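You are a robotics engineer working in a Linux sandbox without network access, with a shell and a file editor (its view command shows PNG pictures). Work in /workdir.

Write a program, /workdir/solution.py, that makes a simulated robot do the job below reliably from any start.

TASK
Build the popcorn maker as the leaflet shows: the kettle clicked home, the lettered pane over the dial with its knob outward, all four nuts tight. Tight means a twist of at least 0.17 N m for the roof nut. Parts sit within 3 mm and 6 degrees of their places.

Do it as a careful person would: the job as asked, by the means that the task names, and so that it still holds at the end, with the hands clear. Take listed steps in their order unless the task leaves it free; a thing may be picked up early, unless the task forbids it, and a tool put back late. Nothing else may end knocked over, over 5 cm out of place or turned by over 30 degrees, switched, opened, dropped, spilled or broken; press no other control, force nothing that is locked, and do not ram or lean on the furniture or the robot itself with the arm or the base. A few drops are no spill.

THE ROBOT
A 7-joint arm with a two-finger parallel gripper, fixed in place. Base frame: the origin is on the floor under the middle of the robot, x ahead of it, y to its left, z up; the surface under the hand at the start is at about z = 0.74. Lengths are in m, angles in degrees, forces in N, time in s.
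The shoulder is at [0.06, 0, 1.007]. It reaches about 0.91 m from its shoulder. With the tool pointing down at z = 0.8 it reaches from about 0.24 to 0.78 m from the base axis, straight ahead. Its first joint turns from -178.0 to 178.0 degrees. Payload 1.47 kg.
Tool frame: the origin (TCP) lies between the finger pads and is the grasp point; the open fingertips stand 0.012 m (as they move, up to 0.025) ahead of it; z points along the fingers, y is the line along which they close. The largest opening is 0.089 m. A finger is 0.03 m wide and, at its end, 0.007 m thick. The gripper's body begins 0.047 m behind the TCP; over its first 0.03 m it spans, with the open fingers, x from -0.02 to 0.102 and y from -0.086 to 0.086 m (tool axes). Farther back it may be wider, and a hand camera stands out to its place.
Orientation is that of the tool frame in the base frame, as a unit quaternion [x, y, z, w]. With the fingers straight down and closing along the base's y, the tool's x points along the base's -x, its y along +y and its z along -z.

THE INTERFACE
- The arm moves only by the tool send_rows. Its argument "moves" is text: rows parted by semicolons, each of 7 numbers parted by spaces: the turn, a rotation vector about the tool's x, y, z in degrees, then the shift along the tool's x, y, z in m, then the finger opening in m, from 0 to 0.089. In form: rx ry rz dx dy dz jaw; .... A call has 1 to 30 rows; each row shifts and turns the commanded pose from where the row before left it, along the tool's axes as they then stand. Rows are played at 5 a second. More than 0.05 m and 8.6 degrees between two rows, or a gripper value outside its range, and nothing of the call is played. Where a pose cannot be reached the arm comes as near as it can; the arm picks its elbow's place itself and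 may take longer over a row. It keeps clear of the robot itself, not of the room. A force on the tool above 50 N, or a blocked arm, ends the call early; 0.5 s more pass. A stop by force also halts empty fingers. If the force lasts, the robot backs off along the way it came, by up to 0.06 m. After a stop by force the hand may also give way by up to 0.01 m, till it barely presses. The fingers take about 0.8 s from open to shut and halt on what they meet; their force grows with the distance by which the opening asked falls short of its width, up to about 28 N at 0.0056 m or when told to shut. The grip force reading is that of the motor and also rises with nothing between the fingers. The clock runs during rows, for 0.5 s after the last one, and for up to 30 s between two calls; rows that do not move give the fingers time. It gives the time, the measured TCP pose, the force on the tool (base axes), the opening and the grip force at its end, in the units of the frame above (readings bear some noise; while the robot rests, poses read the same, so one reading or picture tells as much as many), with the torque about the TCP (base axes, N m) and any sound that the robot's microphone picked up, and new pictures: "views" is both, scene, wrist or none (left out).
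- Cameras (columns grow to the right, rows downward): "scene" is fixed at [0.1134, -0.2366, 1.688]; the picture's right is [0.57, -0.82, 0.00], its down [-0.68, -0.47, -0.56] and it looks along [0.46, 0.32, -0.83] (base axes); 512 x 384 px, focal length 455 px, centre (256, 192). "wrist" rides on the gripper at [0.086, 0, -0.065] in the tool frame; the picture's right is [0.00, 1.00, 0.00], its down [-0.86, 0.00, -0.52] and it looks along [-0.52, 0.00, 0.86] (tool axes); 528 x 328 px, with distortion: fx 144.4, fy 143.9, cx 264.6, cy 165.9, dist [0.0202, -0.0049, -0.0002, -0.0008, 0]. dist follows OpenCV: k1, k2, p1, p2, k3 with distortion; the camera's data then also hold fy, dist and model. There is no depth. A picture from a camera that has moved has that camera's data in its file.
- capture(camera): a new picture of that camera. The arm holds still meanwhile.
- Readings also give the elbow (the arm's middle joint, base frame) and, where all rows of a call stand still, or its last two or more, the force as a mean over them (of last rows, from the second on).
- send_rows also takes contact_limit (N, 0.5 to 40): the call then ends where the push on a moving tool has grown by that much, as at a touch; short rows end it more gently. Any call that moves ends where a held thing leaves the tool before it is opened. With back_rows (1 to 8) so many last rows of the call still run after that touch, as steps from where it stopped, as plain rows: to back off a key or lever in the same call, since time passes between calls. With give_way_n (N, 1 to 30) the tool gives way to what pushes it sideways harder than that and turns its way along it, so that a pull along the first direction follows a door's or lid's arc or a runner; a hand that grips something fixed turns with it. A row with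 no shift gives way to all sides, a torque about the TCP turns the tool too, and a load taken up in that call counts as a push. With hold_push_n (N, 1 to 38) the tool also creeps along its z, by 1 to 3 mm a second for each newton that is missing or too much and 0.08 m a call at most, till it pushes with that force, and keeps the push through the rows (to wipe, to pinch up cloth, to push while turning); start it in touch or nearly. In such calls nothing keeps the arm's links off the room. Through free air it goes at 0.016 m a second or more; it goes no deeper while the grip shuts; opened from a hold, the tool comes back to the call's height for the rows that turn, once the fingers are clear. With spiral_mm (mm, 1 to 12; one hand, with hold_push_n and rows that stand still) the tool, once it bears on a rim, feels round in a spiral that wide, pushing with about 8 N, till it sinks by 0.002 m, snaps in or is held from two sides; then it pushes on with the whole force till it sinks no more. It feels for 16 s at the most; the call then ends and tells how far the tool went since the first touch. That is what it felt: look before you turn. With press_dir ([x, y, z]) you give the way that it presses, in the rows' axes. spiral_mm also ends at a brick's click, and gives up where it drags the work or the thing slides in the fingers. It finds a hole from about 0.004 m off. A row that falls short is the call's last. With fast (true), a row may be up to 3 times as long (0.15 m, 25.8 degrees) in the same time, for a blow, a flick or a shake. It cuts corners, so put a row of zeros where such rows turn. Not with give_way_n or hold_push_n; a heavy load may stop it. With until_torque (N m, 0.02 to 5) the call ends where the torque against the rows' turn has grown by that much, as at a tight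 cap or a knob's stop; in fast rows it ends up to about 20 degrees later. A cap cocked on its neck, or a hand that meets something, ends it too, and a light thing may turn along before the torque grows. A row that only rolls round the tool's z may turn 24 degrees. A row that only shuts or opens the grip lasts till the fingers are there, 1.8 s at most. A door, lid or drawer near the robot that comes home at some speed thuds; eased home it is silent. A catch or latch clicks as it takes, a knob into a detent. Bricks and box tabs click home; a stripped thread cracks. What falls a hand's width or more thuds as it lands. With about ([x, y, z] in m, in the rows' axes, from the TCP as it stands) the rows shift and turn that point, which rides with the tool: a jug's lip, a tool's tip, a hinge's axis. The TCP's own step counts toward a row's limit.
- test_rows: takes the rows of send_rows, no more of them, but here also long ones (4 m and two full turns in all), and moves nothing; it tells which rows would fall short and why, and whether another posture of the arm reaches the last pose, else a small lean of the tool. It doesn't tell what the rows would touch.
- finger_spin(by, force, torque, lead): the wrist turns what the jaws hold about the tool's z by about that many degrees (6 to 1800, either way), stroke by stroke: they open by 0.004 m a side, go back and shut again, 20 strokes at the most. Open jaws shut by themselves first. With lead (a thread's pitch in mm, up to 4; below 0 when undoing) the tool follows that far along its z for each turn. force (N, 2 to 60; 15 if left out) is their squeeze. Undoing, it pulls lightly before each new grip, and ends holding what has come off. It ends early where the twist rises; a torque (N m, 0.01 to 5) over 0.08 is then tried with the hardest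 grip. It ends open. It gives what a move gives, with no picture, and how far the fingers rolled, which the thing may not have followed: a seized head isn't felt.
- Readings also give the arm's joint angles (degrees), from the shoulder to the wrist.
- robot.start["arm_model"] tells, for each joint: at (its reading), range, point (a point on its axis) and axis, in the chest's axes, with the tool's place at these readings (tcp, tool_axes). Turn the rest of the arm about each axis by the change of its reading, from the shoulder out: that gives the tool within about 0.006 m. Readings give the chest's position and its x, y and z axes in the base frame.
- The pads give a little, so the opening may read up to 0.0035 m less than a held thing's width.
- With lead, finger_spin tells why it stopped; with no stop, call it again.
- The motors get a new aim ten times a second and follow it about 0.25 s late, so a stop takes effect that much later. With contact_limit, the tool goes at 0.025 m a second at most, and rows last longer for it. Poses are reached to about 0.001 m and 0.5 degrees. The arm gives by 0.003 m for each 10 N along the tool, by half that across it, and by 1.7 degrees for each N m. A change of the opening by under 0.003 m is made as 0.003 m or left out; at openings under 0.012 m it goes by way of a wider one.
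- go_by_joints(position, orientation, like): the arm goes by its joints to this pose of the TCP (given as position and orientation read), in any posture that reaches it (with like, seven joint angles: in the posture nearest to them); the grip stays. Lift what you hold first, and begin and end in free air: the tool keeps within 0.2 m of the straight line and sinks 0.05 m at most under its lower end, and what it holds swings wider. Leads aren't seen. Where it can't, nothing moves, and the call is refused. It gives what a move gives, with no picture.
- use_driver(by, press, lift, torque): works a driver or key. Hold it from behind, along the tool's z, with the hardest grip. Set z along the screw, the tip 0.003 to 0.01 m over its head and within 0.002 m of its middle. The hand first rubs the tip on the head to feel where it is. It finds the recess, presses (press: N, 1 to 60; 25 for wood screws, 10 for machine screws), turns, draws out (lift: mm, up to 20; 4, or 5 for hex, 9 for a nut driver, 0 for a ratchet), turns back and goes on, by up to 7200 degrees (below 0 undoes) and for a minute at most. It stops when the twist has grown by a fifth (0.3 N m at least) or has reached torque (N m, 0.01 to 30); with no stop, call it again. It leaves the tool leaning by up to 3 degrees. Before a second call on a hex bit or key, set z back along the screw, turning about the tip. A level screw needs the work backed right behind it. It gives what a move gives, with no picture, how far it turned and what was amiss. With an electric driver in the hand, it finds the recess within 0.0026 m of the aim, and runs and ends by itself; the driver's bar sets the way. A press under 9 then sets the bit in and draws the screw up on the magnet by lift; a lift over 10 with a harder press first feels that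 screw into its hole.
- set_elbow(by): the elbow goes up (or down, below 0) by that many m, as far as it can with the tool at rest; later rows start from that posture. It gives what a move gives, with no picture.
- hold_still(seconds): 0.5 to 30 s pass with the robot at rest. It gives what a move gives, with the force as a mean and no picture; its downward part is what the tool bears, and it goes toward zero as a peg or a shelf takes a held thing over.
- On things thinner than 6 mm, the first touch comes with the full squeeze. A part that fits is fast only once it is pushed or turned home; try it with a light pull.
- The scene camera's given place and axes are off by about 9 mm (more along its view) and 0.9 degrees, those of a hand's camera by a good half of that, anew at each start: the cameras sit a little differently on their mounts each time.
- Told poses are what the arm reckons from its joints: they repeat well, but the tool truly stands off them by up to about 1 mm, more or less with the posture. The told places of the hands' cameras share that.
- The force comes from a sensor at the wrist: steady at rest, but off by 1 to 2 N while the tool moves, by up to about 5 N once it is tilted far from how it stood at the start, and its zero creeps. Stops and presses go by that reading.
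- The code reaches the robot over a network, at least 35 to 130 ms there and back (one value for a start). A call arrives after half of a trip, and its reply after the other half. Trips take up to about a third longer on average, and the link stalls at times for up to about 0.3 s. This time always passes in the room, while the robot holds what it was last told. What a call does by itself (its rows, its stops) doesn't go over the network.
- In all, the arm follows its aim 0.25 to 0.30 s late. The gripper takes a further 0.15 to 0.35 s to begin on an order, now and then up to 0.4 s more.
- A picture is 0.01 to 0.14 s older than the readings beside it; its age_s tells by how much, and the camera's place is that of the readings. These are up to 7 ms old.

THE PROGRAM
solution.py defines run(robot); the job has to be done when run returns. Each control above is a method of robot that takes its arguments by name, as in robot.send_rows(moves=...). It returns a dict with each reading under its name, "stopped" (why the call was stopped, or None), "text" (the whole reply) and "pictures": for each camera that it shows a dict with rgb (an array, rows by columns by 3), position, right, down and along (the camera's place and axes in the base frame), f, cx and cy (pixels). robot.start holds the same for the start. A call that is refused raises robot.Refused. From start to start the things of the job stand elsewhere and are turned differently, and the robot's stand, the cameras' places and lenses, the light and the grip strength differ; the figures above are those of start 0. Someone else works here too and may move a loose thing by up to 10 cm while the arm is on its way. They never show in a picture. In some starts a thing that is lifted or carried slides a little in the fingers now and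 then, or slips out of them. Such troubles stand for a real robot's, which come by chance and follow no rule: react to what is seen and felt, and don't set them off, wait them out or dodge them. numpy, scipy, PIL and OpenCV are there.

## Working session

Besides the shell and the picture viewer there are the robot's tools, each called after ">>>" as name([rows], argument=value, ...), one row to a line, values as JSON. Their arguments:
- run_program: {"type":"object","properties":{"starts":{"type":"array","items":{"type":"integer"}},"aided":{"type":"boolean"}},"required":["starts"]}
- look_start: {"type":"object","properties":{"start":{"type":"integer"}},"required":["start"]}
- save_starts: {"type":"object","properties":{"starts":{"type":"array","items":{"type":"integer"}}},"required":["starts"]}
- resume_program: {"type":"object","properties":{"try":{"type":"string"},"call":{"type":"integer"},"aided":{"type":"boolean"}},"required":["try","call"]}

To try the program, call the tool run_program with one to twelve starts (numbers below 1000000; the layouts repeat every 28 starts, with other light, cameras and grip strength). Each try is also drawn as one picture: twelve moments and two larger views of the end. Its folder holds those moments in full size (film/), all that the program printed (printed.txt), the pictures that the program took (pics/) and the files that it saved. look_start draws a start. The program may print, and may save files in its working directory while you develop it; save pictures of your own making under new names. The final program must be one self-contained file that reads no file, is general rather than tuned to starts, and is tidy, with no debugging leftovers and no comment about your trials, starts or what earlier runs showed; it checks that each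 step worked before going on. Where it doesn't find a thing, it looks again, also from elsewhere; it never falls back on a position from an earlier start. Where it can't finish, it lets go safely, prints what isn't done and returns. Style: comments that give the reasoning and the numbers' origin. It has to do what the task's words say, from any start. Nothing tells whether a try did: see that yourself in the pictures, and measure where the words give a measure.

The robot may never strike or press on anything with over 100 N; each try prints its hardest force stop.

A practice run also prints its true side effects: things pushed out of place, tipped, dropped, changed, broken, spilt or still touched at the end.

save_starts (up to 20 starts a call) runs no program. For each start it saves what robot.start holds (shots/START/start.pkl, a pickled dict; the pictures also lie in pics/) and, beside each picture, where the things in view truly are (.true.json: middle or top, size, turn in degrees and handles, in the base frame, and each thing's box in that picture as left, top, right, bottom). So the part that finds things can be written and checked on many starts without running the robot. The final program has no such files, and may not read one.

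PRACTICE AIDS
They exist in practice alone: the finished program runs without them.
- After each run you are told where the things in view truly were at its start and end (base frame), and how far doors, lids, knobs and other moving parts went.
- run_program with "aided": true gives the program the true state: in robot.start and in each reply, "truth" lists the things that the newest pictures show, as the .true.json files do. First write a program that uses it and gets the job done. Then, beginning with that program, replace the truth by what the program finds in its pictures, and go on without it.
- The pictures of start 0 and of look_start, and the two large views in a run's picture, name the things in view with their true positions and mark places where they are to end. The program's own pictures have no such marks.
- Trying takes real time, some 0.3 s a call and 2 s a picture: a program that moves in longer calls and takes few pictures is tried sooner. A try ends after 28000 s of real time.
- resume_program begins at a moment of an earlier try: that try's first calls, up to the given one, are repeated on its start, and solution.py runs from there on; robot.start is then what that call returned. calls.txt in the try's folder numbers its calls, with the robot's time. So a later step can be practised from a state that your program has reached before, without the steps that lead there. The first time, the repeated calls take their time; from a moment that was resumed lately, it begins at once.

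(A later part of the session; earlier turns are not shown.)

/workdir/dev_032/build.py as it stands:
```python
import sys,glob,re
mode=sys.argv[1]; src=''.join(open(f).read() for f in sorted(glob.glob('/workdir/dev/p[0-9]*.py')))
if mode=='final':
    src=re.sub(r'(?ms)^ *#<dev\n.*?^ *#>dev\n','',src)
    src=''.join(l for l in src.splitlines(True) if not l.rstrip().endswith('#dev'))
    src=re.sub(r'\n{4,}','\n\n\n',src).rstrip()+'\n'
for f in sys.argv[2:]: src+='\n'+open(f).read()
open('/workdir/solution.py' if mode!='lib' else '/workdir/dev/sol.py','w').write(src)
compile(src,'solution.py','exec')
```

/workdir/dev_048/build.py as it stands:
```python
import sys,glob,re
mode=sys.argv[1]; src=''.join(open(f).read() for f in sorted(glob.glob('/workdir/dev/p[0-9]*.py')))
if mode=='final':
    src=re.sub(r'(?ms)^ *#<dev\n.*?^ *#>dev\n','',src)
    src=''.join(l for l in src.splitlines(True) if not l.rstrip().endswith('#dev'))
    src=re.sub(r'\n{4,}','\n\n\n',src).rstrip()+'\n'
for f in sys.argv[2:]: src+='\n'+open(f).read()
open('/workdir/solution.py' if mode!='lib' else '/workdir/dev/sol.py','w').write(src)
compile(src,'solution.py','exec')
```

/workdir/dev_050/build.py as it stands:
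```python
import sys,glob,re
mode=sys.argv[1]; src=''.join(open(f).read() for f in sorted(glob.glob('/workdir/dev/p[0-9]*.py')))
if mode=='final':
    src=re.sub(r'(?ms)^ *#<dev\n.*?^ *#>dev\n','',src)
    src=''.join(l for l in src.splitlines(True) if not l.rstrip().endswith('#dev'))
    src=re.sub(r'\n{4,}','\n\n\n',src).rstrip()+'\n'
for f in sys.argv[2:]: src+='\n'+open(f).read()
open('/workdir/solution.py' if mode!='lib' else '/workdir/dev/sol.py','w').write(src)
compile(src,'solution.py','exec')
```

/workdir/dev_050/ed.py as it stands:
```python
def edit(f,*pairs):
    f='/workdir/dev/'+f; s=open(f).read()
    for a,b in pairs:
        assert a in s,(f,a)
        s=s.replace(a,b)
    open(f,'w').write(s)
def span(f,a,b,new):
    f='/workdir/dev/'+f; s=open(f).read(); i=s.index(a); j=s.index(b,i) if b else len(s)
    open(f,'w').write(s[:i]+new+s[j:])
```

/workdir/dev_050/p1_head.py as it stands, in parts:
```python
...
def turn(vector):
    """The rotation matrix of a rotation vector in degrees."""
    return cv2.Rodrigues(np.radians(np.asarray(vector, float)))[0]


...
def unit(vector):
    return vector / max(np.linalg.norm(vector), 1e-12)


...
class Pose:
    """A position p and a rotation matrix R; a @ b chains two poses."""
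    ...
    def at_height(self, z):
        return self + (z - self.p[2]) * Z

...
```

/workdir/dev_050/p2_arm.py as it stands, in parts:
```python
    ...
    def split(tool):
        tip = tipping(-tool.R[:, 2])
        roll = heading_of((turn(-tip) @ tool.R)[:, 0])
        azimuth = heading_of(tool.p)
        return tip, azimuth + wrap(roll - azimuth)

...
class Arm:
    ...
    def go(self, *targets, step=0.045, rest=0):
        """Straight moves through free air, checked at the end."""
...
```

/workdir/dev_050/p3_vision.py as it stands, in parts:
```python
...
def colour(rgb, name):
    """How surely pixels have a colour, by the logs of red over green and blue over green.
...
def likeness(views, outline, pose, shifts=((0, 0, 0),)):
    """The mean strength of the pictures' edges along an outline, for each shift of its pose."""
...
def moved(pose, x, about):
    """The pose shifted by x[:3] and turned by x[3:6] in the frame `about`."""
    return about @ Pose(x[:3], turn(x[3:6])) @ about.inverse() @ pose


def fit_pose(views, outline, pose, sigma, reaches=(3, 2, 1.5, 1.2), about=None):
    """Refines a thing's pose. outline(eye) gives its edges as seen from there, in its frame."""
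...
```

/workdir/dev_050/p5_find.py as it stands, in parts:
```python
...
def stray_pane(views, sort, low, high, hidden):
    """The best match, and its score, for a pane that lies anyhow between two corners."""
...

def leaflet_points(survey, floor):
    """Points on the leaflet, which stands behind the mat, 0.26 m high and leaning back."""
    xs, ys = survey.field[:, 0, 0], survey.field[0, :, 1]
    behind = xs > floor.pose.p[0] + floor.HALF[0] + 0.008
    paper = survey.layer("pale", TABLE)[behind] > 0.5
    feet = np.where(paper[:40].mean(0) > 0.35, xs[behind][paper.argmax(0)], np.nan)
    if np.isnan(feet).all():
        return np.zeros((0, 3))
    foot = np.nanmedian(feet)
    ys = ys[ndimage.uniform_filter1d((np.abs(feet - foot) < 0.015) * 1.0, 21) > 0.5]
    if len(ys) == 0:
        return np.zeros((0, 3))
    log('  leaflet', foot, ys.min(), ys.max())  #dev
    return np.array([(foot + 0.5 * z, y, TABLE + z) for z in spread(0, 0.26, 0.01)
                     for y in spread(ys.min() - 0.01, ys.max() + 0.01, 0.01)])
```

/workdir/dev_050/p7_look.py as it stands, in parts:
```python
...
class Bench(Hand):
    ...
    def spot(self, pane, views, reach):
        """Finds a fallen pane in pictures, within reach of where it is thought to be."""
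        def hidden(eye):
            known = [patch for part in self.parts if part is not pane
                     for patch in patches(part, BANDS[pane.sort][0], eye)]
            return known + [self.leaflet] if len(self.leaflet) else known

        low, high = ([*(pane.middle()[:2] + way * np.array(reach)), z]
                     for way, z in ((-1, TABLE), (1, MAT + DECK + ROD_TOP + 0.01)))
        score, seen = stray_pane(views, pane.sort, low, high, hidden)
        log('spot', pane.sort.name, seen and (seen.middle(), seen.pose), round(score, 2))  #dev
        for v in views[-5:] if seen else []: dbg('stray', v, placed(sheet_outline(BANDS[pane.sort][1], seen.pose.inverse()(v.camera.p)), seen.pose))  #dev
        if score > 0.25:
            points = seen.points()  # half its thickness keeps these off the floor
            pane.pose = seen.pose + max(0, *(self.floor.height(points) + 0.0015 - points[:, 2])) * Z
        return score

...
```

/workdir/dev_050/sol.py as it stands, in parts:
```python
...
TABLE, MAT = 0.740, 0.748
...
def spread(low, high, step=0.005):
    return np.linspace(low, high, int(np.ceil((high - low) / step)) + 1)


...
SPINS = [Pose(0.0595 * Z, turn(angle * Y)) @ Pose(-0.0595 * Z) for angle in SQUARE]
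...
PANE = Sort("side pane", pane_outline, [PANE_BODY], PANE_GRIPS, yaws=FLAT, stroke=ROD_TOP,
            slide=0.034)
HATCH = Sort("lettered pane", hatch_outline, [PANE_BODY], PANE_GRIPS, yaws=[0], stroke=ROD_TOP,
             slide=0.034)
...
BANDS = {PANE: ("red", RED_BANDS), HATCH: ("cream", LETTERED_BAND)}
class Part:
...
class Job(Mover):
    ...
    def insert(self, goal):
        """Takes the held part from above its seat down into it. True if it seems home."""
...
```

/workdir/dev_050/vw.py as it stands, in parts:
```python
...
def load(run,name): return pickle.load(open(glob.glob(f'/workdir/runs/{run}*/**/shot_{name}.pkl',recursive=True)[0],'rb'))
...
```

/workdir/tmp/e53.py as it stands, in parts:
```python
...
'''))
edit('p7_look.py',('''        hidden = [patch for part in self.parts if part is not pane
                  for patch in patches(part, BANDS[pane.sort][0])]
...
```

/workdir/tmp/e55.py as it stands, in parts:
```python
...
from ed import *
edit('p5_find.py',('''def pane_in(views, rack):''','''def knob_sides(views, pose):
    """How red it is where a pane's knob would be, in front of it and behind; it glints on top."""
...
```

```bash
cd /workdir && python3 dev/build.py lib && cat dev/lg.sh; cat tmp/pv.py; grep -n "park\|spot\|stray\|MISHAP\|TRUTH\|entered\|hangs\|retrieve" runs/050_start248/log.txt | cut -c1-220 | tail -30; grep -n "park\|spot\|stray\|MISHAP\|TRUTH\|entered\|hangs\|retrieve\|  pane" runs/050_start258/log.txt | cut -c1-220 | tail -30
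```

```text
#!/bin/bash
# lg.sh RUN from-pattern [to-pattern] [width] [extra exclude]
f=$(ls -d /workdir/runs/$1*|head -1)/log.txt
sed -n "/${2:-.}/,/${3:-ZZZZ}/p" $f | grep -v "cand \|rec \|elbow\|found \|grip 0.0\|grip 0 -> 0.0000\|${5:-ZZZZ}" | sed -E "s/, 'press_dir[^}]*//; s/\| ft_torque[^/]*//; s/\/ ft_torque[^/]*//; s/stopped in row [0-9]*: //; s/the force on the tool changed by as much.*/CONTACT/; s/; the commanded[^|]*//; s/ \| None//; s/ p[0-9]+\] +/] /; s/\{'contact_limit': ([0-9]+)\}/cl\1/; s/\{'hold_push_n': ([0-9]+)\}/push\1/; s/([0-9]\.[0-9]*[1-9])0+ /\1 /g; s/ +/ /g; s/0\.([0-9]{3})/.\1/g; s/mean force[^/]*//; s/it sank and bears again, or is held from two sides/SANK/; s/gap [.0-9]* //" | cut -c1-${4:-170}
import sys,glob,cv2,numpy as np
ims=[]
for a in sys.argv[1:]:
    s,n=a.split(':'); d=glob.glob(f'/workdir/runs/{s}*')[0] if '_' in s else glob.glob(f'/workdir/runs/049_start{s}')[0]
    fs=sorted(glob.glob(d+'/pics/*wrist.png'),key=lambda f:int(f.split('/')[-1].split('_')[0]))
    if fs[0].endswith('000_wrist.png'): fs=fs[1:]
    im=cv2.imread(fs[int(n)-1])[:285]; cv2.putText(im,a,(3,14),0,.5,(0,255,0),1); ims.append(im)
n=min(3,len(ims))
while len(ims)%n: ims.append(ims[0]*0)
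cv2.imwrite('/workdir/tmp/m.png',np.vstack([np.hstack(ims[i:i+n]) for i in range(0,len(ims),n)]))
358:[873s c511 p112] park <0.5980 -0.1406 0.7680 yaw -90.2 tilt 20.0> <0.5979 -0.1527 0.8946 yaw -90.2 tilt 175.0>
360:[883s c513 p112]   hangs 2.5000
362:[890s c519 p112]   entered [ 0. -0. -0.]
365:[916s c534 p117]    stray side pane [0.62, 0.62, 0.41, 0.39, 0.39, 0.38, 0.27, 0.19, 0.14, 0.14]
366:[916s c534 p117] spot side pane (array([ 0.5981, -0.2802,  0.8141]), <0.5980 -0.3363 0.7943 yaw -89.8 tilt 70.5>) 0.6200
367:[941s c546 p122]    stray side pane [0.64, 0.64, 0.64, 0.38, 0.38, 0.38, 0.35, 0.33, 0.33, 0.28]
368:[941s c546 p122] spot side pane (array([ 0.5982, -0.28  ,  0.8144]), <0.5980 -0.3360 0.7944 yaw -90.2 tilt 70.4>) 0.6400
380:[1000s c576 p123]   entered [-0.     -0.0012  0.    ]
397:[1045s c599 p126] MISHAP staged drop
399:[1050s c603 p126] TRUTH [('side pane', [0.629, 0.066, 0.857], 0), ('side pane', [0.694, 0.132, 0.857], 0), ('side pane', [0.63, 0.196, 0.857], 0), ('hatch pane', [0.443, -0.185, 0.751], 86)]
400:[1069s c614 p131]    stray lettered pane [0.43, 0.43, 0.35]
401:[1069s c614 p131] spot lettered pane (array([ 0.4434, -0.1849,  0.757 ]), <0.5027 -0.1820 0.7525 yaw 93.1 tilt 85.6>) 0.4300
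402:[1096s c626 p136]    stray lettered pane [0.4, 0.39, 0.33, 0.3, 0.19, 0.19, 0.18, 0.17, 0.15, 0.13]
403:[1096s c626 p136] spot lettered pane (array([ 0.4438, -0.1851,  0.7571]), <0.5030 -0.1821 0.7518 yaw 93.2 tilt 84.9>) 0.4000
405:[1096s c626 p136] retrieve 5.4200 ('scoop', <0.3824 -0.2200 0.7665 yaw -61.9 tilt 96.3>, array([-0.03 ,  0.   ,  0.119]), (np.float64(0.027999999999999997),))
408:[1126s c639 p137] park <0.5326 -0.2204 0.7680 yaw 89.8 tilt 20.0> <0.5326 -0.2082 0.8946 yaw -90.2 tilt 175.0>
410:[1136s c641 p137]   hangs 2.0000
412:[1143s c646 p137]   entered [-0.  0. -0.]
415:[1167s c661 p142]    stray lettered pane [0.16, 0.15, 0.14, 0.11, 0.1, 0.1, 0.1, 0.04, 0.03, 0.0]
416:[1167s c661 p142] spot lettered pane (array([ 0.2645, -0.0799,  0.9116]), <0.2380 -0.1217 0.9447 yaw -20.0 tilt 123.7>) 0.1600
478:[1283s c730 p170]    stray lettered pane [0.29, 0.27, 0.25, 0.24, 0.23, 0.23, 0.23, 0.22, 0.22, 0.11]
479:[1283s c730 p170] spot lettered pane (array([0.6403, 0.545 , 0.7384]), <0.6405 0.4863 0.7285 yaw 0.2 tilt 80.4>) 0.2900
480:[1308s c741 p175]    stray lettered pane [0.25, 0.19, 0.18, 0.18, 0.17, 0.15, 0.13, 0.11, 0.11, 0.09]
481:[1308s c741 p175] spot lettered pane (array([0.6442, 0.5433, 0.7474]), <0.6451 0.4843 0.7550 yaw 0.7 tilt 97.3>) 0.2500
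482:[1308s c741 p175] MISHAP no lettered pane was found
607:[1535s c869 p226]    stray lettered pane [0.24, 0.23, 0.23, 0.22, 0.22, 0.22, 0.22, 0.16, 0.1, 0.1]
608:[1535s c869 p226] spot lettered pane (array([0.5418, 0.6214, 0.7689]), <0.5421 0.6749 0.7949 yaw 179.6 tilt 115.9>) 0.2400
609:[1556s c880 p231]    stray lettered pane [0.24, 0.18, 0.17, 0.16, 0.15, 0.14, 0.12, 0.11, 0.11, 0.09]
610:[1556s c880 p231] spot lettered pane (array([0.6723, 0.358 , 0.877 ]), <0.6472 0.3262 0.8335 yaw 87.5 tilt 43.0>) 0.2400
611:[1556s c880 p231] MISHAP no lettered pane was found
528:[1241s c701 p168]    pane <0.5331 -0.3821 0.7480 yaw 90.9 tilt 5.5> [0.03, 0.0] [0. 0.]
575:[1262s c720 p176]    pane <0.6625 -0.3820 0.7480 yaw 89.6 tilt 2.9> [0.0, 0.0] [0. 0.]
576:[1262s c720 p176]    pane <0.7270 -0.3757 0.7480 yaw 89.4 tilt 6.2> [0.0, 0.0] [0. 0.]
577:[1262s c720 p176]    pane <0.5973 -0.3829 0.7480 yaw 90.6 tilt 6.1> [0.0, 0.04] [0.16 0.02]
578:[1262s c720 p176]    pane <0.5318 -0.3791 0.7480 yaw 89.5 tilt 5.3> [0.0, 0.0] [0. 0.]
581:[1290s c727 p179]    pane <0.6629 -0.3823 0.7480 yaw 91.0 tilt 2.7> [0.0, 0.22] [0.48 0.  ]
585:[1306s c736 p182]    pane <0.7282 -0.3796 0.7480 yaw 89.8 tilt 4.4> [0.0, 0.0] [0. 0.]
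589:[1322s c746 p185]    pane <0.5978 -0.3822 0.7480 yaw 91.1 tilt 3.6> [0.0, 0.3] [0.67 0.  ]
593:[1333s c752 p185] MISHAP the fingers missed the lettered pane
641:[1358s c774 p193]    pane <0.7273 -0.3746 0.7480 yaw 89.6 tilt 4.8> [0.0, 0.0] [0. 0.]
642:[1358s c774 p193]    pane <0.6630 -0.3738 0.7480 yaw 89.8 tilt 4.6> [0.0, 0.0] [0. 0.]
643:[1358s c774 p193]    pane <0.5981 -0.3757 0.7480 yaw 90.1 tilt 5.7> [0.0, 0.08] [0.22 0.07]
644:[1358s c774 p193]    pane <0.5325 -0.3836 0.7480 yaw 90.1 tilt 6.0> [0.0, 0.0] [0. 0.]
647:[1389s c781 p196]    pane <0.7281 -0.3757 0.7480 yaw 89.7 tilt 4.1> [0.0, 0.0] [0. 0.]
651:[1405s c790 p199]    pane <0.6629 -0.3829 0.7480 yaw 90.8 tilt 2.7> [0.0, 0.24] [0.54 0.  ]
653:[1418s c797 p202]    pane <0.5980 -0.3820 0.7480 yaw 90.7 tilt 4.0> [0.0, 0.29] [0.67 0.  ]
655:[1431s c804 p205]    pane <0.5331 -0.3820 0.7480 yaw 90.4 tilt 5.4> [0.03, 0.0] [0. 0.]
702:[1453s c823 p213]    pane <0.7268 -0.3769 0.7480 yaw 90.2 tilt 4.6> [0.0, 0.0] [0. 0.]
703:[1453s c823 p213]    pane <0.5975 -0.3779 0.7480 yaw 89.6 tilt 5.8> [0.0, 0.07] [0.25 0.  ]
704:[1453s c823 p213]    pane <0.6628 -0.3762 0.7480 yaw 90.2 tilt 2.8> [0.0, 0.0] [0. 0.]
705:[1453s c823 p213]    pane <0.5324 -0.3850 0.7480 yaw 90.0 tilt 4.2> [0.0, 0.0] [0. 0.]
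708:[1484s c830 p216]    pane <0.7281 -0.3821 0.7480 yaw 89.9 tilt 3.8> [0.0, 0.0] [0. 0.]
712:[1500s c839 p219]    pane <0.5981 -0.3821 0.7480 yaw 89.9 tilt 4.0> [0.0, 0.26] [0.58 0.  ]
716:[1514s c848 p222]    pane <0.6630 -0.3823 0.7480 yaw 90.9 tilt 2.5> [0.0, 0.0] [0. 0.]
718:[1527s c855 p225]    pane <0.5330 -0.3808 0.7480 yaw 90.6 tilt 5.2> [0.04, 0.0] [0. 0.]
720:[1548s c874 p233]    stray lettered pane [0.15, 0.13, 0.08, 0.08, 0.07, 0.07, 0.07, 0.06, 0.05, 0.04]
721:[1548s c874 p233] spot lettered pane (array([ 0.5079, -0.3436,  0.8373]), <0.4691 -0.3353 0.7929 yaw -91.9 tilt 41.8>) 0.1500
722:[1571s c885 p238]    stray lettered pane [0.08, 0.08, 0.07, 0.07, 0.07, 0.01, 0.01, 0.0, 0.0, 0.0]
723:[1571s c885 p238] spot lettered pane (array([ 0.4448, -0.0366,  0.9687]), <0.4260 -0.0629 1.0187 yaw 28.0 tilt 147.2>) 0.0800
724:[1571s c885 p238] MISHAP no lettered pane was found
```

```bash
cd /workdir && python3 tmp/pv.py 050_start248:138 050_start248:139 050_start248:140 050_start248:141 050_start248:142 050_start258:111 050_start258:112 050_start258:113 050_start258:115; grep -n "park\|spot\|MISHAP\|TRUTH\|entered\|hangs\|retrieve" runs/050_start258/log.txt | cut -c1-220 | head -20
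```

```text
312:[689s c400 p89]   entered [0. 0. 0.]
333:[761s c440 p93]   entered [0. 0. 0.]
354:[834s c480 p97]   entered [0. 0. 0.]
370:[877s c505 p100] MISHAP staged drop
372:[882s c509 p100] TRUTH [('side pane', [0.627, 0.005, 0.857], 0), ('side pane', [0.627, -0.124, 0.857], 0), ('side pane', [0.692, -0.059, 0.857], 0), ('hatch pane', [0.6, -0.316, 0.771], 90)]
374:[901s c520 p105] spot lettered pane (array([ 0.5991, -0.3158,  0.766 ]), <0.5396 -0.3138 0.7658 yaw 88.1 tilt 89.8>) 0.7000
376:[928s c532 p110] spot lettered pane (array([ 0.5991, -0.3159,  0.7661]), <0.5396 -0.3139 0.7655 yaw 88.1 tilt 89.5>) 0.7900
378:[928s c532 p110] retrieve 9.2500 ('pick', <0.5832 -0.3111 0.7978 yaw -137.6 tilt 144.7>, array([0.    , 0.0115, 0.04  ]), ())
381:[948s c540 p110] park <0.5330 -0.3400 0.7680 yaw 89.9 tilt 20.0> <0.4997 -0.3517 0.8098 yaw -149.1 tilt 121.4>
383:[959s c542 p110]   hangs -1.1000
385:[965s c546 p110]   entered [-0.  0.  0.]
392:[996s c564 p115] spot lettered pane (array([ 0.3112, -0.4445,  0.9131]), <0.2908 -0.4045 0.9522 yaw 172.0 tilt 131.0>) 0.1400
456:[1110s c632 p143] spot lettered pane (array([ 0.5363, -0.3457,  0.8184]), <0.5260 -0.3242 0.7639 yaw 91.4 tilt 23.6>) 0.1500
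458:[1134s c643 p148] spot lettered pane (array([0.5507, 0.0184, 0.9416]), <0.5814 0.0210 0.8907 yaw 27.1 tilt 31.2>) 0.0900
459:[1134s c643 p148] MISHAP no lettered pane was found
593:[1333s c752 p185] MISHAP the fingers missed the lettered pane
721:[1548s c874 p233] spot lettered pane (array([ 0.5079, -0.3436,  0.8373]), <0.4691 -0.3353 0.7929 yaw -91.9 tilt 41.8>) 0.1500
723:[1571s c885 p238] spot lettered pane (array([ 0.4448, -0.0366,  0.9687]), <0.4260 -0.0629 1.0187 yaw 28.0 tilt 147.2>) 0.0800
724:[1571s c885 p238] MISHAP no lettered pane was found
```

View /workdir/tmp/m.png

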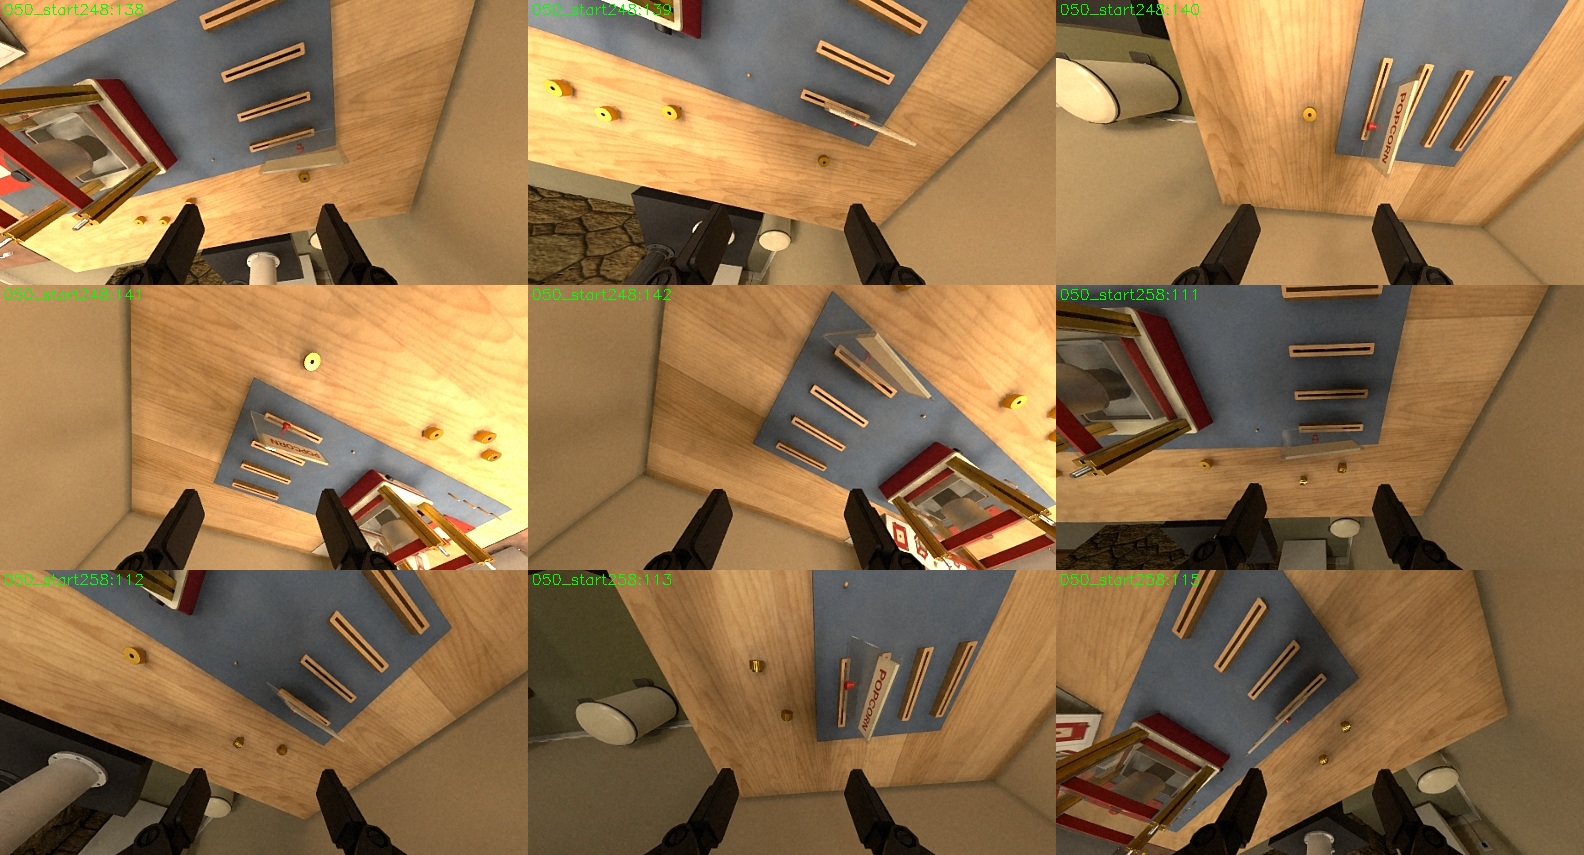

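```bash
cd /workdir && grep -n "park\|spot\|retrieve" runs/050_start249/log.txt | cut -c1-220 | head; cat > tmp/f5.py <<'EOF'
exec(open('/workdir/tmp/m1.py').read().split("if __name__")[0])
def pose_of(p,yaw,spin):
    return None
def pane_near(views, pane):
    """The pose, and its score, of a pane that has settled in the slot where it was let go."""
    outline = functools.partial(sheet_outline, BANDS[pane.sort][1])
    middle = Pose(pane.middle(), pane.pose.R)
    along = unit(np.cross(pane.pose.R[:, 1], Z))
    shifts = np.array([a * along + z * Z for a in np.arange(-0.02, 0.021, 0.002) for z in np.arange(-0.016, 0.005, 0.002)])
    guesses = []
    for roll, lean in itertools.product(range(-16, 17, 2), (-5, -2.5, 0, 2.5, 5)):
        pose = Pose(pane.middle(), turn(lean * along)) @ Pose(R=pane.pose.R @ turn(roll * Y)) @ Pose(-pane.sort.middle)
        pose = pose + (np.cross(np.radians(lean) * along, 0.07 * Z))
        scores = likeness(views, outline, pose, shifts)
        guesses.append((scores.max(), pose + shifts[scores.argmax()]))
    res=[]
    for s,pose in sorted(guesses,key=by_score)[:4]:
        pose, _ = fit_pose(views, outline, pose, (0.002, 0.002, 0.002, 2, 2, 2), about=Pose(pose(pane.sort.middle)))
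        res.append((likeness(views, outline, pose)[0], pose, s))
    return sorted(res,key=by_score)
for run,p0,sort,stand,yaw in [('050_start248',138,HATCH,(.5326,-.2204,.768),89.8),('050_start258',111,HATCH,(.533,-.34,.768),89.9),('050_start248',113,PANE,(.598,-.1406,.768),-90.2)]:
    V=load(run,range(p0,p0+5)); tr=[(t['centre'],t['tilt']) for v in V for t in v.meta['truth'] or [] if sort.name.split()[-1] in t['name'] and (sort is PANE or 'hatch' in t['name'])]
    print(run,tr[-4:])
    for sgn in (1,-1):
      for spin in (SPINS[:1] if sort is HATCH else SPINS):
        pane=Part(sort,Pose(stand,turn(yaw*Z)@turn(sgn*20*Y))@spin)
        t0=time.time(); r=pane_near(V,pane)
        print('  ',sgn,pane.middle().round(3),[(round(a,2),round(c,2)) for a,b,c in r],r[0][1](sort.middle).round(4),r[0][1],round(time.time()-t0,1))
EOF
python3 tmp/f5.py
```

```text
306:[700s c406 p93] spot side pane (array([ 0.661 , -0.2098,  0.8059]), <0.6694 -0.2060 0.7471 yaw -64.9 tilt 8.9>) 0.5400
308:[729s c418 p98] spot side pane (array([ 0.6609, -0.2098,  0.8057]), <0.6694 -0.2060 0.7470 yaw -65.0 tilt 9.0>) 0.5500
310:[729s c418 p98] retrieve 3.9000 ('pick', <0.6390 -0.1867 0.8715 yaw -65.0 tilt 171.0>, array([-0.03 ,  0.   ,  0.119]), ())
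313:[748s c424 p98] park <0.7279 -0.3195 0.7680 yaw -90.0 tilt 20.0> <0.7279 -0.2490 0.8739 yaw -90.0 tilt 160.2>
321:[789s c446 p103] spot side pane (array([ 0.7315, -0.3091,  0.8134]), <0.7306 -0.3279 0.7570 yaw -93.5 tilt 18.4>) 0.3300
392:[928s c517 p128] spot side pane (array([ 0.4805, -0.148 ,  0.7562]), <0.5317 -0.1779 0.7514 yaw 59.5 tilt 85.4>) 0.6800
394:[956s c529 p133] spot side pane (array([ 0.4813, -0.148 ,  0.7569]), <0.5321 -0.1783 0.7505 yaw 58.9 tilt 83.9>) 0.6900
396:[956s c529 p133] retrieve 14.7500 ('scoop', <0.4468 -0.2013 0.7558 yaw -56.0 tilt 89.8>, array([0.   , 0.   , 0.119]), (np.float64(0.023999999999999997),))
453:[1041s c567 p146] spot side pane (array([ 0.4811, -0.1484,  0.7569]), <0.5318 -0.1786 0.7501 yaw 58.9 tilt 83.4>) 0.7000
455:[1041s c567 p146] retrieve inf None
050_start248 [([0.527, -0.205, 0.818], 12), ([0.527, -0.205, 0.818], 12), ([0.527, -0.205, 0.818], 12), ([0.527, -0.205, 0.818], 12)]
   1 [ 0.533 -0.2    0.824] [(np.float64(0.55), np.float64(0.52)), (np.float64(0.55), np.float64(0.47)), (np.float64(0.55), np.float64(0.52)), (np.float64(0.55), np.float64(0.55))] [ 0.5329 -0.2057  0.8163] <0.5329 -0.2175 0.7580 yaw 89.8 tilt 11.5> 1.3
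   -1 [ 0.533 -0.241  0.824] [(np.float64(0.27), np.float64(0.24)), (np.float64(0.25), np.float64(0.26)), (np.float64(0.25), np.float64(0.27)), (np.float64(0.23), np.float64(0.25))] [ 0.5299 -0.2197  0.8077] <0.5321 -0.2144 0.7485 yaw 89.1 tilt 5.5> 1.1
050_start258 [([0.533, -0.354, 0.818], 13), ([0.533, -0.354, 0.818], 13), ([0.533, -0.354, 0.818], 13), ([0.533, -0.354, 0.818], 13)]
   1 [ 0.533 -0.32   0.824] [(np.float64(0.34), np.float64(0.33)), (np.float64(0.33), np.float64(0.33)), (np.float64(0.3), np.float64(0.31)), (np.float64(0.27), np.float64(0.3))] [ 0.5386 -0.3412  0.8173] <0.5327 -0.3455 0.7582 yaw 90.7 tilt 7.0> 1.0
   -1 [ 0.533 -0.36   0.824] [(np.float64(0.54), np.float64(0.5)), (np.float64(0.54), np.float64(0.53)), (np.float64(0.54), np.float64(0.5)), (np.float64(0.54), np.float64(0.53))] [ 0.5386 -0.3536  0.8175] <0.5332 -0.3414 0.7595 yaw 88.6 tilt 12.9> 1.0
050_start248 [([0.629, 0.066, 0.857], 0), ([0.599, -0.279, 0.814], 71), ([0.63, 0.196, 0.857], 0), ([0.523, -0.18, 0.807], 5)]
   1 [ 0.598 -0.161  0.824] [(np.float64(0.46), np.float64(0.42)), (np.float64(0.44), np.float64(0.41)), (np.float64(0.43), np.float64(0.41)), (np.float64(0.43), np.float64(0.43))] [ 0.5984 -0.1759  0.8185] <0.5980 -0.1725 0.7591 yaw -89.9 tilt 3.3> 1.4
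   1 [ 0.598 -0.161  0.824] [(np.float64(0.39), np.float64(0.36)), (np.float64(0.38), np.float64(0.36)), (np.float64(0.38), np.float64(0.34)), (np.float64(0.37), np.float64(0.34))] [ 0.5983 -0.1797  0.8272] <0.5984 -0.1235 0.8469 yaw 90.8 tilt 109.3> 1.4
   1 [ 0.598 -0.161  0.824] [(np.float64(0.45), np.float64(0.42)), (np.float64(0.44), np.float64(0.41)), (np.float64(0.43), np.float64(0.41)), (np.float64(0.43), np.float64(0.43))] [ 0.5984 -0.1759  0.8185] <0.5987 -0.1795 0.8779 yaw 90.1 tilt 176.6> 1.5
   1 [ 0.598 -0.161  0.824] [(np.float64(0.39), np.float64(0.36)), (np.float64(0.38), np.float64(0.36)), (np.float64(0.38), np.float64(0.34)), (np.float64(0.37), np.float64(0.34))] [ 0.5983 -0.1797  0.8272] <0.5982 -0.2359 0.8075 yaw -89.2 tilt 70.6> 1.4
   -1 [ 0.598 -0.12   0.824] [(np.float64(0.37), np.float64(0.36)), (np.float64(0.37), np.float64(0.36)), (np.float64(0.35), np.float64(0.36)), (np.float64(0.34), np.float64(0.37))] [ 0.5982 -0.1398  0.8081] <0.5981 -0.1668 0.7551 yaw -89.5 tilt 27.0> 1.4
   -1 [ 0.598 -0.12   0.824] [(np.float64(0.19), np.float64(0.18)), (np.float64(0.18), np.float64(0.19)), (np.float64(0.16), np.float64(0.19)), (np.float64(0.14), np.float64(0.17))] [ 0.5982 -0.1182  0.8088] <0.5980 -0.0679 0.7770 yaw -90.4 tilt 57.6> 1.4
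   -1 [ 0.598 -0.12   0.824] [(np.float64(0.37), np.float64(0.36)), (np.float64(0.36), np.float64(0.36)), (np.float64(0.35), np.float64(0.36)), (np.float64(0.35), np.float64(0.37))] [ 0.5982 -0.1398  0.808 ] <0.5984 -0.1127 0.8610 yaw 90.5 tilt 153.0> 1.4
   -1 [ 0.598 -0.12   0.824] [(np.float64(0.19), np.float64(0.18)), (np.float64(0.18), np.float64(0.19)), (np.float64(0.16), np.float64(0.19)), (np.float64(0.13), np.float64(0.17))] [ 0.5982 -0.1185  0.8084] <0.5983 -0.1689 0.8401 yaw 89.6 tilt 122.1> 1.4
```

```bash
cd /workdir && python3 tmp/pv.py 050_start248:112 050_start248:113 050_start248:115 050_start248:116 050_start249:99 050_start249:100 050_start249:101 050_start249:102 050_start249:103; sed -n 345,368p runs/050_start248/log.txt | cut -c1-250;  sed -n 310,322p runs/050_start249/log.txt | cut -c1-250; python3 - <<'EOF'
import json
for r,n in(('248',113),('249',101)):
    m=[json.loads(l) for l in open(f'/workdir/runs/050_start{r}/pics.txt')][n-1]
    print([(t['name'],t['centre'],t['tilt']) for t in m['truth'] if 'pane' in t['name'] or 'rack' in t['name']])
EOF
```

```text
[783s c465 p98] MISHAP staged drop
[785s c466 p98]   grip 0.0080 -> 0.0080 0.0000 [0.9 0.  0.3]
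[788s c469 p98] TRUTH [('side pane', [0.629, 0.066, 0.857], 0), ('side pane', [0.581, 0.012, 0.8], 90), ('side pane', [0.63, 0.196, 0.857], 0), ('hatch pane', [0.523, -0.18, 0.807], 5)]
[798s c476 p101]    rec [('rac', 0.78, 0, 90), ('rac', 0.78, 0, 90)]
[798s c476 p101]    pane <0.5335 -0.1803 0.7481 yaw 89.8 tilt 5.2> [0.0, 0.75] [0.67 0.  ]
[818s c487 p106]    stray side pane [0.57, 0.57, 0.57, 0.46, 0.31, 0.31, 0.3, 0.29, 0.25, 0.17]
[818s c487 p106] spot side pane (array([0.5802, 0.0117, 0.7999]), <0.5262 0.0368 0.7994 yaw -114.0 tilt 89.5>) 0.5700
[841s c498 p111]    stray side pane [0.61, 0.61, 0.61, 0.5, 0.32, 0.32, 0.32, 0.3, 0.3, 0.29]
[841s c498 p111] spot side pane (array([0.5805, 0.0118, 0.8   ]), <0.5266 0.0370 0.7999 yaw -114.9 tilt 89.9>) 0.6100
[841s c498 p111] plan side pane <0.5266 0.0370 0.8006 yaw -114.9 tilt 89.9> inf None
[841s c498 p111] retrieve 6.5600 ('scoop', <0.6446 -0.0011 0.8287 yaw -71.2 tilt 111.8>, array([-0.03 ,  0.   ,  0.119]), (np.float64(0.03442222010113172),))
[856s c500 p111]   alight -1.5000
[870s c510 p112]   grip 0 -> 0.0027 24.5000 [ 1.  -0.2  0. ]
[873s c511 p112] park <0.5980 -0.1406 0.7680 yaw -90.2 tilt 20.0> <0.5979 -0.1527 0.8946 yaw -90.2 tilt 175.0>
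[883s c513 p112]   rows 30 {'contact_limit': 2} off [-0.6  0.8 10.9] <0.5833 -0.1519 0.8971 yaw -90.1 tilt 174.9> gap 0.0027 F [ 0.8 -0.6  0.5] | stopped in row 27: the force on the tool changed by as much as was asked; the commanded po | ft_torque: 
[883s c513 p112]   hangs 2.5000
[888s c518 p112]   settle 2 [0.3  0.09 0.  ]
[890s c519 p112]   entered [ 0. -0. -0.]
[892s c520 p112]   rows 9 {'contact_limit': 2} off [0.3 0.3 6.5] <0.5987 -0.1522 0.8970 yaw -90.1 tilt 175.0> gap 0.0027 F [ 0.5 -0.1  0.7] | stopped in row 7: the force on the tool changed by as much as was asked; the commanded pos | ft_torque: [-0.
[894s c521 p112]   grip 0.0090 -> 0.0080 0.0000 [ 0.5 -0.2  0.3]
[916s c534 p117]    stray side pane [0.62, 0.62, 0.41, 0.39, 0.39, 0.38, 0.27, 0.19, 0.14, 0.14]
[916s c534 p117] spot side pane (array([ 0.5981, -0.2802,  0.8141]), <0.5980 -0.3363 0.7943 yaw -89.8 tilt 70.5>) 0.6200
[941s c546 p122]    stray side pane [0.64, 0.64, 0.64, 0.38, 0.38, 0.38, 0.35, 0.33, 0.33, 0.28]
[941s c546 p122] spot side pane (array([ 0.5982, -0.28  ,  0.8144]), <0.5980 -0.3360 0.7944 yaw -90.2 tilt 70.4>) 0.6400
[729s c418 p98] retrieve 3.9000 ('pick', <0.6390 -0.1867 0.8715 yaw -65.0 tilt 171.0>, array([-0.03 ,  0.   ,  0.119]), ())
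[745s c422 p98]   settle 0 [-0.13 -0.21  0.  ]
[746s c423 p98]   grip 0 -> 0.0029 24.8000 [-0.8  0.1 -1. ]
[748s c424 p98] park <0.7279 -0.3195 0.7680 yaw -90.0 tilt 20.0> <0.7279 -0.2490 0.8739 yaw -90.0 tilt 160.2>
[758s c426 p98]   rows 30 {'contact_limit': 2} off [ 0.2  0.3 10.3] <0.7141 -0.2487 0.8743 yaw -90.0 tilt 160.2> gap 0.0029 F [-1.  -0.2 -0.5] | stopped in row 26: the force on the tool changed by as much as was asked; the commanded po | ft_torque: [
[758s c426 p98]   hangs 0.4000
[762s c431 p98]   settle 2 [ 0.02 -0.4   0.  ]
[765s c432 p98]   entered [ 0. -0.  0.]
[767s c433 p98]   rows 9 {'contact_limit': 2} off [-0.4 -0.3  6.6] <0.7279 -0.2492 0.8743 yaw -89.7 tilt 160.5> gap 0.0029 F [-1.1  0.1 -0.5] | stopped in row 7: the force on the tool changed by as much as was asked; the commanded pos | ft_torque: [-
[768s c434 p98]   grip 0.0090 -> 0.0080 0.0000 [-1.1  0.1 -0.7]
[789s c446 p103]    stray side pane [0.33, 0.33, 0.28, 0.23, 0.21, 0.16, 0.15, 0.14, 0.12, 0.1]
[789s c446 p103] spot side pane (array([ 0.7315, -0.3091,  0.8134]), <0.7306 -0.3279 0.7570 yaw -93.5 tilt 18.4>) 0.3300
[789s c446 p103] plan side pane <0.7306 -0.3279 0.7680 yaw -93.5 tilt 18.4> 3.9800 (<0.7324 -0.2910 0.8719 yaw -93.5 tilt 149.6>, <0.6222 -0.0457 0.9083 yaw -0.1 tilt 168.0>)
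[('side pane', [0.629, 0.066, 0.857], 0), ('side pane', [0.599, -0.279, 0.814], 71), ('side pane', [0.63, 0.196, 0.857], 0), ('hatch pane', [0.523, -0.18, 0.807], 5)]
[('side pane', [0.729, -0.309, 0.818], 12), ('side pane', [0.658, -0.28, 0.807], 5), ('side pane', [0.593, -0.28, 0.807], 5), ('hatch pane', [0.522, -0.28, 0.807], 5)]
```

View /workdir/tmp/m.png

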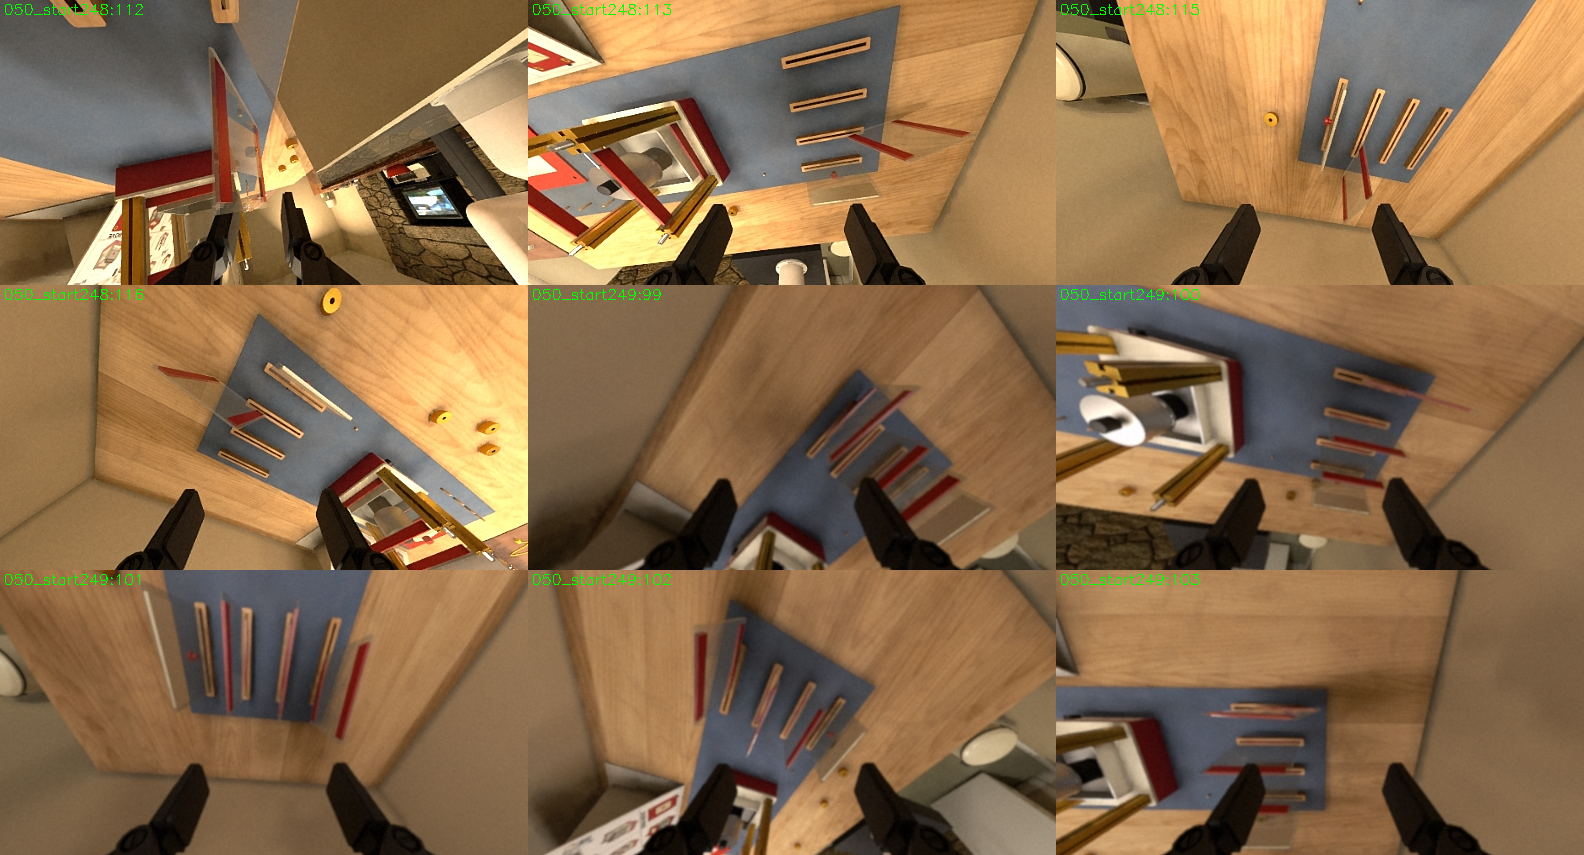

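```bash
cd /workdir && python3 - <<'EOF'
import sys; sys.path.insert(0,'dev')
from ed import *
edit('p5_find.py',('''def leaflet_points(survey, floor):''','''def settled_pane(views, pane):
    """The score and the pose of a pane that was let go on a corner, and has settled in its slot.

    It is found by its edges alone, since an upright band is in the shade and loses its colour.
    """
    outline, middle = functools.partial(sheet_outline, BANDS[pane.sort][1]), pane.middle()
    along, guesses = unit(np.cross(pane.pose.R[:, 1], Z)), []
    shifts = [x * along + z * Z for x in spread(-0.02, 0.02, 0.002)
              for z in spread(-0.016, 0.004, 0.002)]
    for swing, lean in itertools.product(range(-16, 17, 2), spread(-5, 5, 2.5)):
        pose = Pose(middle, pane.pose.R @ turn(swing * Y)) @ Pose(-pane.sort.middle)
        pose = moved(pose, np.append(np.zeros(3), lean * along), Pose(middle).at_height(MAT))
        scores = likeness(views, outline, pose, shifts)
        guesses.append((scores.max(), pose + shifts[scores.argmax()]))
    pose, _ = fit_pose(views, outline, min(guesses, key=by_score)[1],
                       (0.002, 0.002, 0.002, 2, 2, 2), about=Pose(middle))
    return likeness(views, outline, pose)[0], Part(pane.sort, pose)


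def leaflet_points(survey, floor):'''))
edit('p7_look.py',('''        score, seen = stray_pane(views, pane.sort, low, high, hidden)
''','''        results = [stray_pane(views, pane.sort, low, high, hidden)]
        if pane.certainty and abs(pane.pose.R[2, 1]) < 0.12:  # it was left standing in a slot
            results.append(settled_pane(views, pane))
        score, seen = min(results, key=by_score)
'''))
EOF
python3 dev/build.py lib; grep -n "MISHAP\|kettle" runs/050_start253/log.txt | cut -c1-200 | head -20; grep -n "MISHAP\|kettle" runs/049_start236/log.txt | cut -c1-200 | head -40
```

```text
68:[39s c29 p14]    cand kettle [ 0.7327 -0.2674] 0.5900
69:[39s c29 p14]    cand kettle [0.8107 0.1286] 0.3000
70:[39s c29 p14]    cand kettle [0.7947 0.3326] 0.2800
71:[39s c29 p14]    cand kettle [0.8127 0.0226] 0.2800
76:[39s c29 p14] found kettle <0.7337 -0.2671 0.7480 yaw 0.0 tilt 0.0> 0.5600
143:[173s c95 p31] === done 1 kettle
145:[187s c102 p34] inspect kettle <0.7317 -0.2684 0.7480 yaw 0.0 tilt 0.0> 0.5900 [-2.  -1.3  0. ]
146:[187s c102 p34] plan kettle <0.7317 -0.2684 0.7480 yaw 0.0 tilt 0.0> 1.0400 (<0.7303 -0.2659 0.7973 yaw -60.0 tilt 168.0>, <0.6150 -0.0490 0.8753 yaw -9.4 tilt 168.0>)
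147:[191s c104 p35]   pregrasp kettle 0.7200 [-0.4 -0.2  0. ]
151:[202s c112 p36] MISHAP a part slipped out of the fingers
154:[220s c122 p39] inspect kettle <0.7327 -0.2650 0.7480 yaw -0.0 tilt 0.0> 0.0600 [1.4 3.6 0. ]
207:[242s c141 p47]    cand kettle [0.7927 0.3346] 0.3600
208:[242s c141 p47]    cand kettle [0.8047 0.1306] 0.3200
209:[242s c141 p47]    cand kettle [ 0.6807 -0.2814] 0.2900
210:[242s c141 p47]    cand kettle [ 0.6167 -0.2634] 0.2900
250:[242s c141 p47] MISHAP no kettle was found
304:[296s c161 p55]    cand kettle [0.8027 0.1206] 0.3300
305:[296s c161 p55]    cand kettle [ 0.6807 -0.2834] 0.3300
306:[296s c161 p55]    cand kettle [0.7927 0.3326] 0.3100
307:[296s c161 p55]    cand kettle [0.8107 0.0366] 0.2600
1:[0s c0 p0] plan of drops [('kettle', 1), ('post', np.int64(4)), ('side pane', 2), ('nut', np.int64(1)), ('nut', np.int64(4))]
68:[43s c29 p14]    cand kettle [ 0.7409 -0.1551] 0.6200
69:[43s c29 p14]    cand kettle [0.8049 0.2249] 0.3300
70:[43s c29 p14]    cand kettle [0.8089 0.1129] 0.2900
71:[43s c29 p14]    cand kettle [0.7989 0.4269] 0.2700
76:[43s c29 p14] found kettle <0.7432 -0.1553 0.7480 yaw -0.0 tilt 0.0> 0.5600
120:[103s c45 p19] MISHAP a part slipped out of the fingers
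130:[133s c62 p23] MISHAP the fingers missed the nut
193:[162s c84 p31]    cand kettle [ 0.7429 -0.1571] 0.6200
194:[162s c84 p31]    cand kettle [0.7989 0.4269] 0.3500
195:[162s c84 p31]    cand kettle [0.8029 0.2189] 0.3300
196:[162s c84 p31]    cand kettle [0.8089 0.1309] 0.2800
201:[162s c84 p31] found kettle <0.7429 -0.1552 0.7480 yaw -0.0 tilt 0.0> 0.5700
275:[338s c171 p56] MISHAP the catcher has slid too far in the fingers
300:[413s c215 p64] === done 1 kettle
302:[426s c222 p67] inspect kettle <0.7434 -0.1551 0.7480 yaw 0.0 tilt 0.0> 0.6400 [0.4 0.1 0. ]
303:[426s c222 p67] plan kettle <0.7434 -0.1551 0.7480 yaw 0.0 tilt 0.0> 1.0700 (<0.7419 -0.1527 0.7973 yaw -60.0 tilt 168.0>, <0.6244 0.0535 0.8753 yaw 0.6 tilt 168.0>)
304:[430s c224 p68]   pregrasp kettle 0.6500 [-0.2  0.   0. ]
307:[443s c231 p69] DROP kettle 13 17 <0.6244 0.0535 1.0054 yaw 0.7 tilt 167.9> None thud
309:[445s c232 p69] MISHAP staged drop
311:[449s c236 p69] TRUTH [('kettle lid', [0.588, -0.149, 0.759], 0), ('popping kettle', [0.728, 0.235, 0.776], 90)]
313:[461s c243 p72] inspect kettle <0.7407 -0.1472 0.7480 yaw -0.0 tilt 0.0> 0.0400 [-2.5  7.9  0. ]
366:[482s c262 p80]    cand kettle [0.7929 0.4309] 0.3700
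367:[482s c262 p80]    cand kettle [0.8069 0.2249] 0.3700
368:[482s c262 p80]    cand kettle [0.8089 0.1329] 0.3100
369:[482s c262 p80]    cand kettle [0.7389 0.2389] 0.2800
374:[482s c262 p80] found kettle <0.8068 0.1330 0.7400 yaw 0.0 tilt 0.0> 0.3100
411:[523s c269 p83] inspect kettle <0.8027 0.1335 0.7400 yaw 0.0 tilt 0.0> 0.1200 [-4.   0.5  0. ]
412:[523s c269 p83] MISHAP no kettle was found
466:[549s c291 p91]    cand kettle [0.8049 0.2249] 0.3600
467:[549s c291 p91]    cand kettle [0.7909 0.4309] 0.3100
468:[549s c291 p91]    cand kettle [0.7909 0.1229] 0.3000
469:[549s c291 p91]    cand kettle [0.7389 0.2389] 0.2800
561:[600s c310 p99]    cand kettle [0.7989 0.4269] 0.3500
562:[600s c310 p99]    cand kettle [0.8029 0.2189] 0.3300
563:[600s c310 p99]    cand kettle [0.8089 0.1329] 0.2900
564:[600s c310 p99]    cand kettle [ 0.5769 -0.1551] 0.2800
569:[600s c310 p99] found kettle <0.8069 0.1331 0.7400 yaw 0.0 tilt 0.0> 0.3200
606:[642s c317 p102] inspect kettle <0.8026 0.1343 0.7400 yaw 0.0 tilt 0.0> 0.1000 [-4.3  1.2  0. ]
607:[642s c317 p102] MISHAP no kettle was found
```

```bash
cd /workdir && python3 tmp/pv.py 050_start253:37 050_start253:38 050_start253:39 050_start253:43 050_start253:44 050_start253:45 049_start236:74 049_start236:78 049_start236:79; python3 - <<'EOF'
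import json
for r,n in(('050_start253',38),('050_start253',45),('050_start253',53),('049_start236',79),('049_start236',98)):
    m=[json.loads(l) for l in open(f'/workdir/runs/{r}/pics.txt')][n-1]
    print([t for t in m['truth'] if 'popping' in t['name']])
EOF
```

```text
[{'name': 'popping kettle', 'centre': [0.679, -0.276, 0.776], 'size': [0.056, 0.056, 0.048], 'yaw': -41.0, 'tilt': 90, 'foot_top_z': [0.737, 0.815]}]
[{'name': 'popping kettle', 'centre': [0.679, -0.276, 0.776], 'size': [0.056, 0.056, 0.048], 'yaw': -41.0, 'tilt': 90, 'foot_top_z': [0.737, 0.815]}]
[{'name': 'popping kettle', 'centre': [0.679, -0.276, 0.776], 'size': [0.056, 0.056, 0.048], 'yaw': -41.0, 'tilt': 90, 'foot_top_z': [0.737, 0.815]}]
[{'name': 'popping kettle', 'centre': [0.728, 0.235, 0.776], 'size': [0.056, 0.056, 0.048], 'yaw': -18.0, 'tilt': 90, 'foot_top_z': [0.746, 0.806]}]
[{'name': 'popping kettle', 'centre': [0.728, 0.235, 0.776], 'size': [0.056, 0.056, 0.048], 'yaw': -18.0, 'tilt': 90, 'foot_top_z': [0.746, 0.806]}]
```

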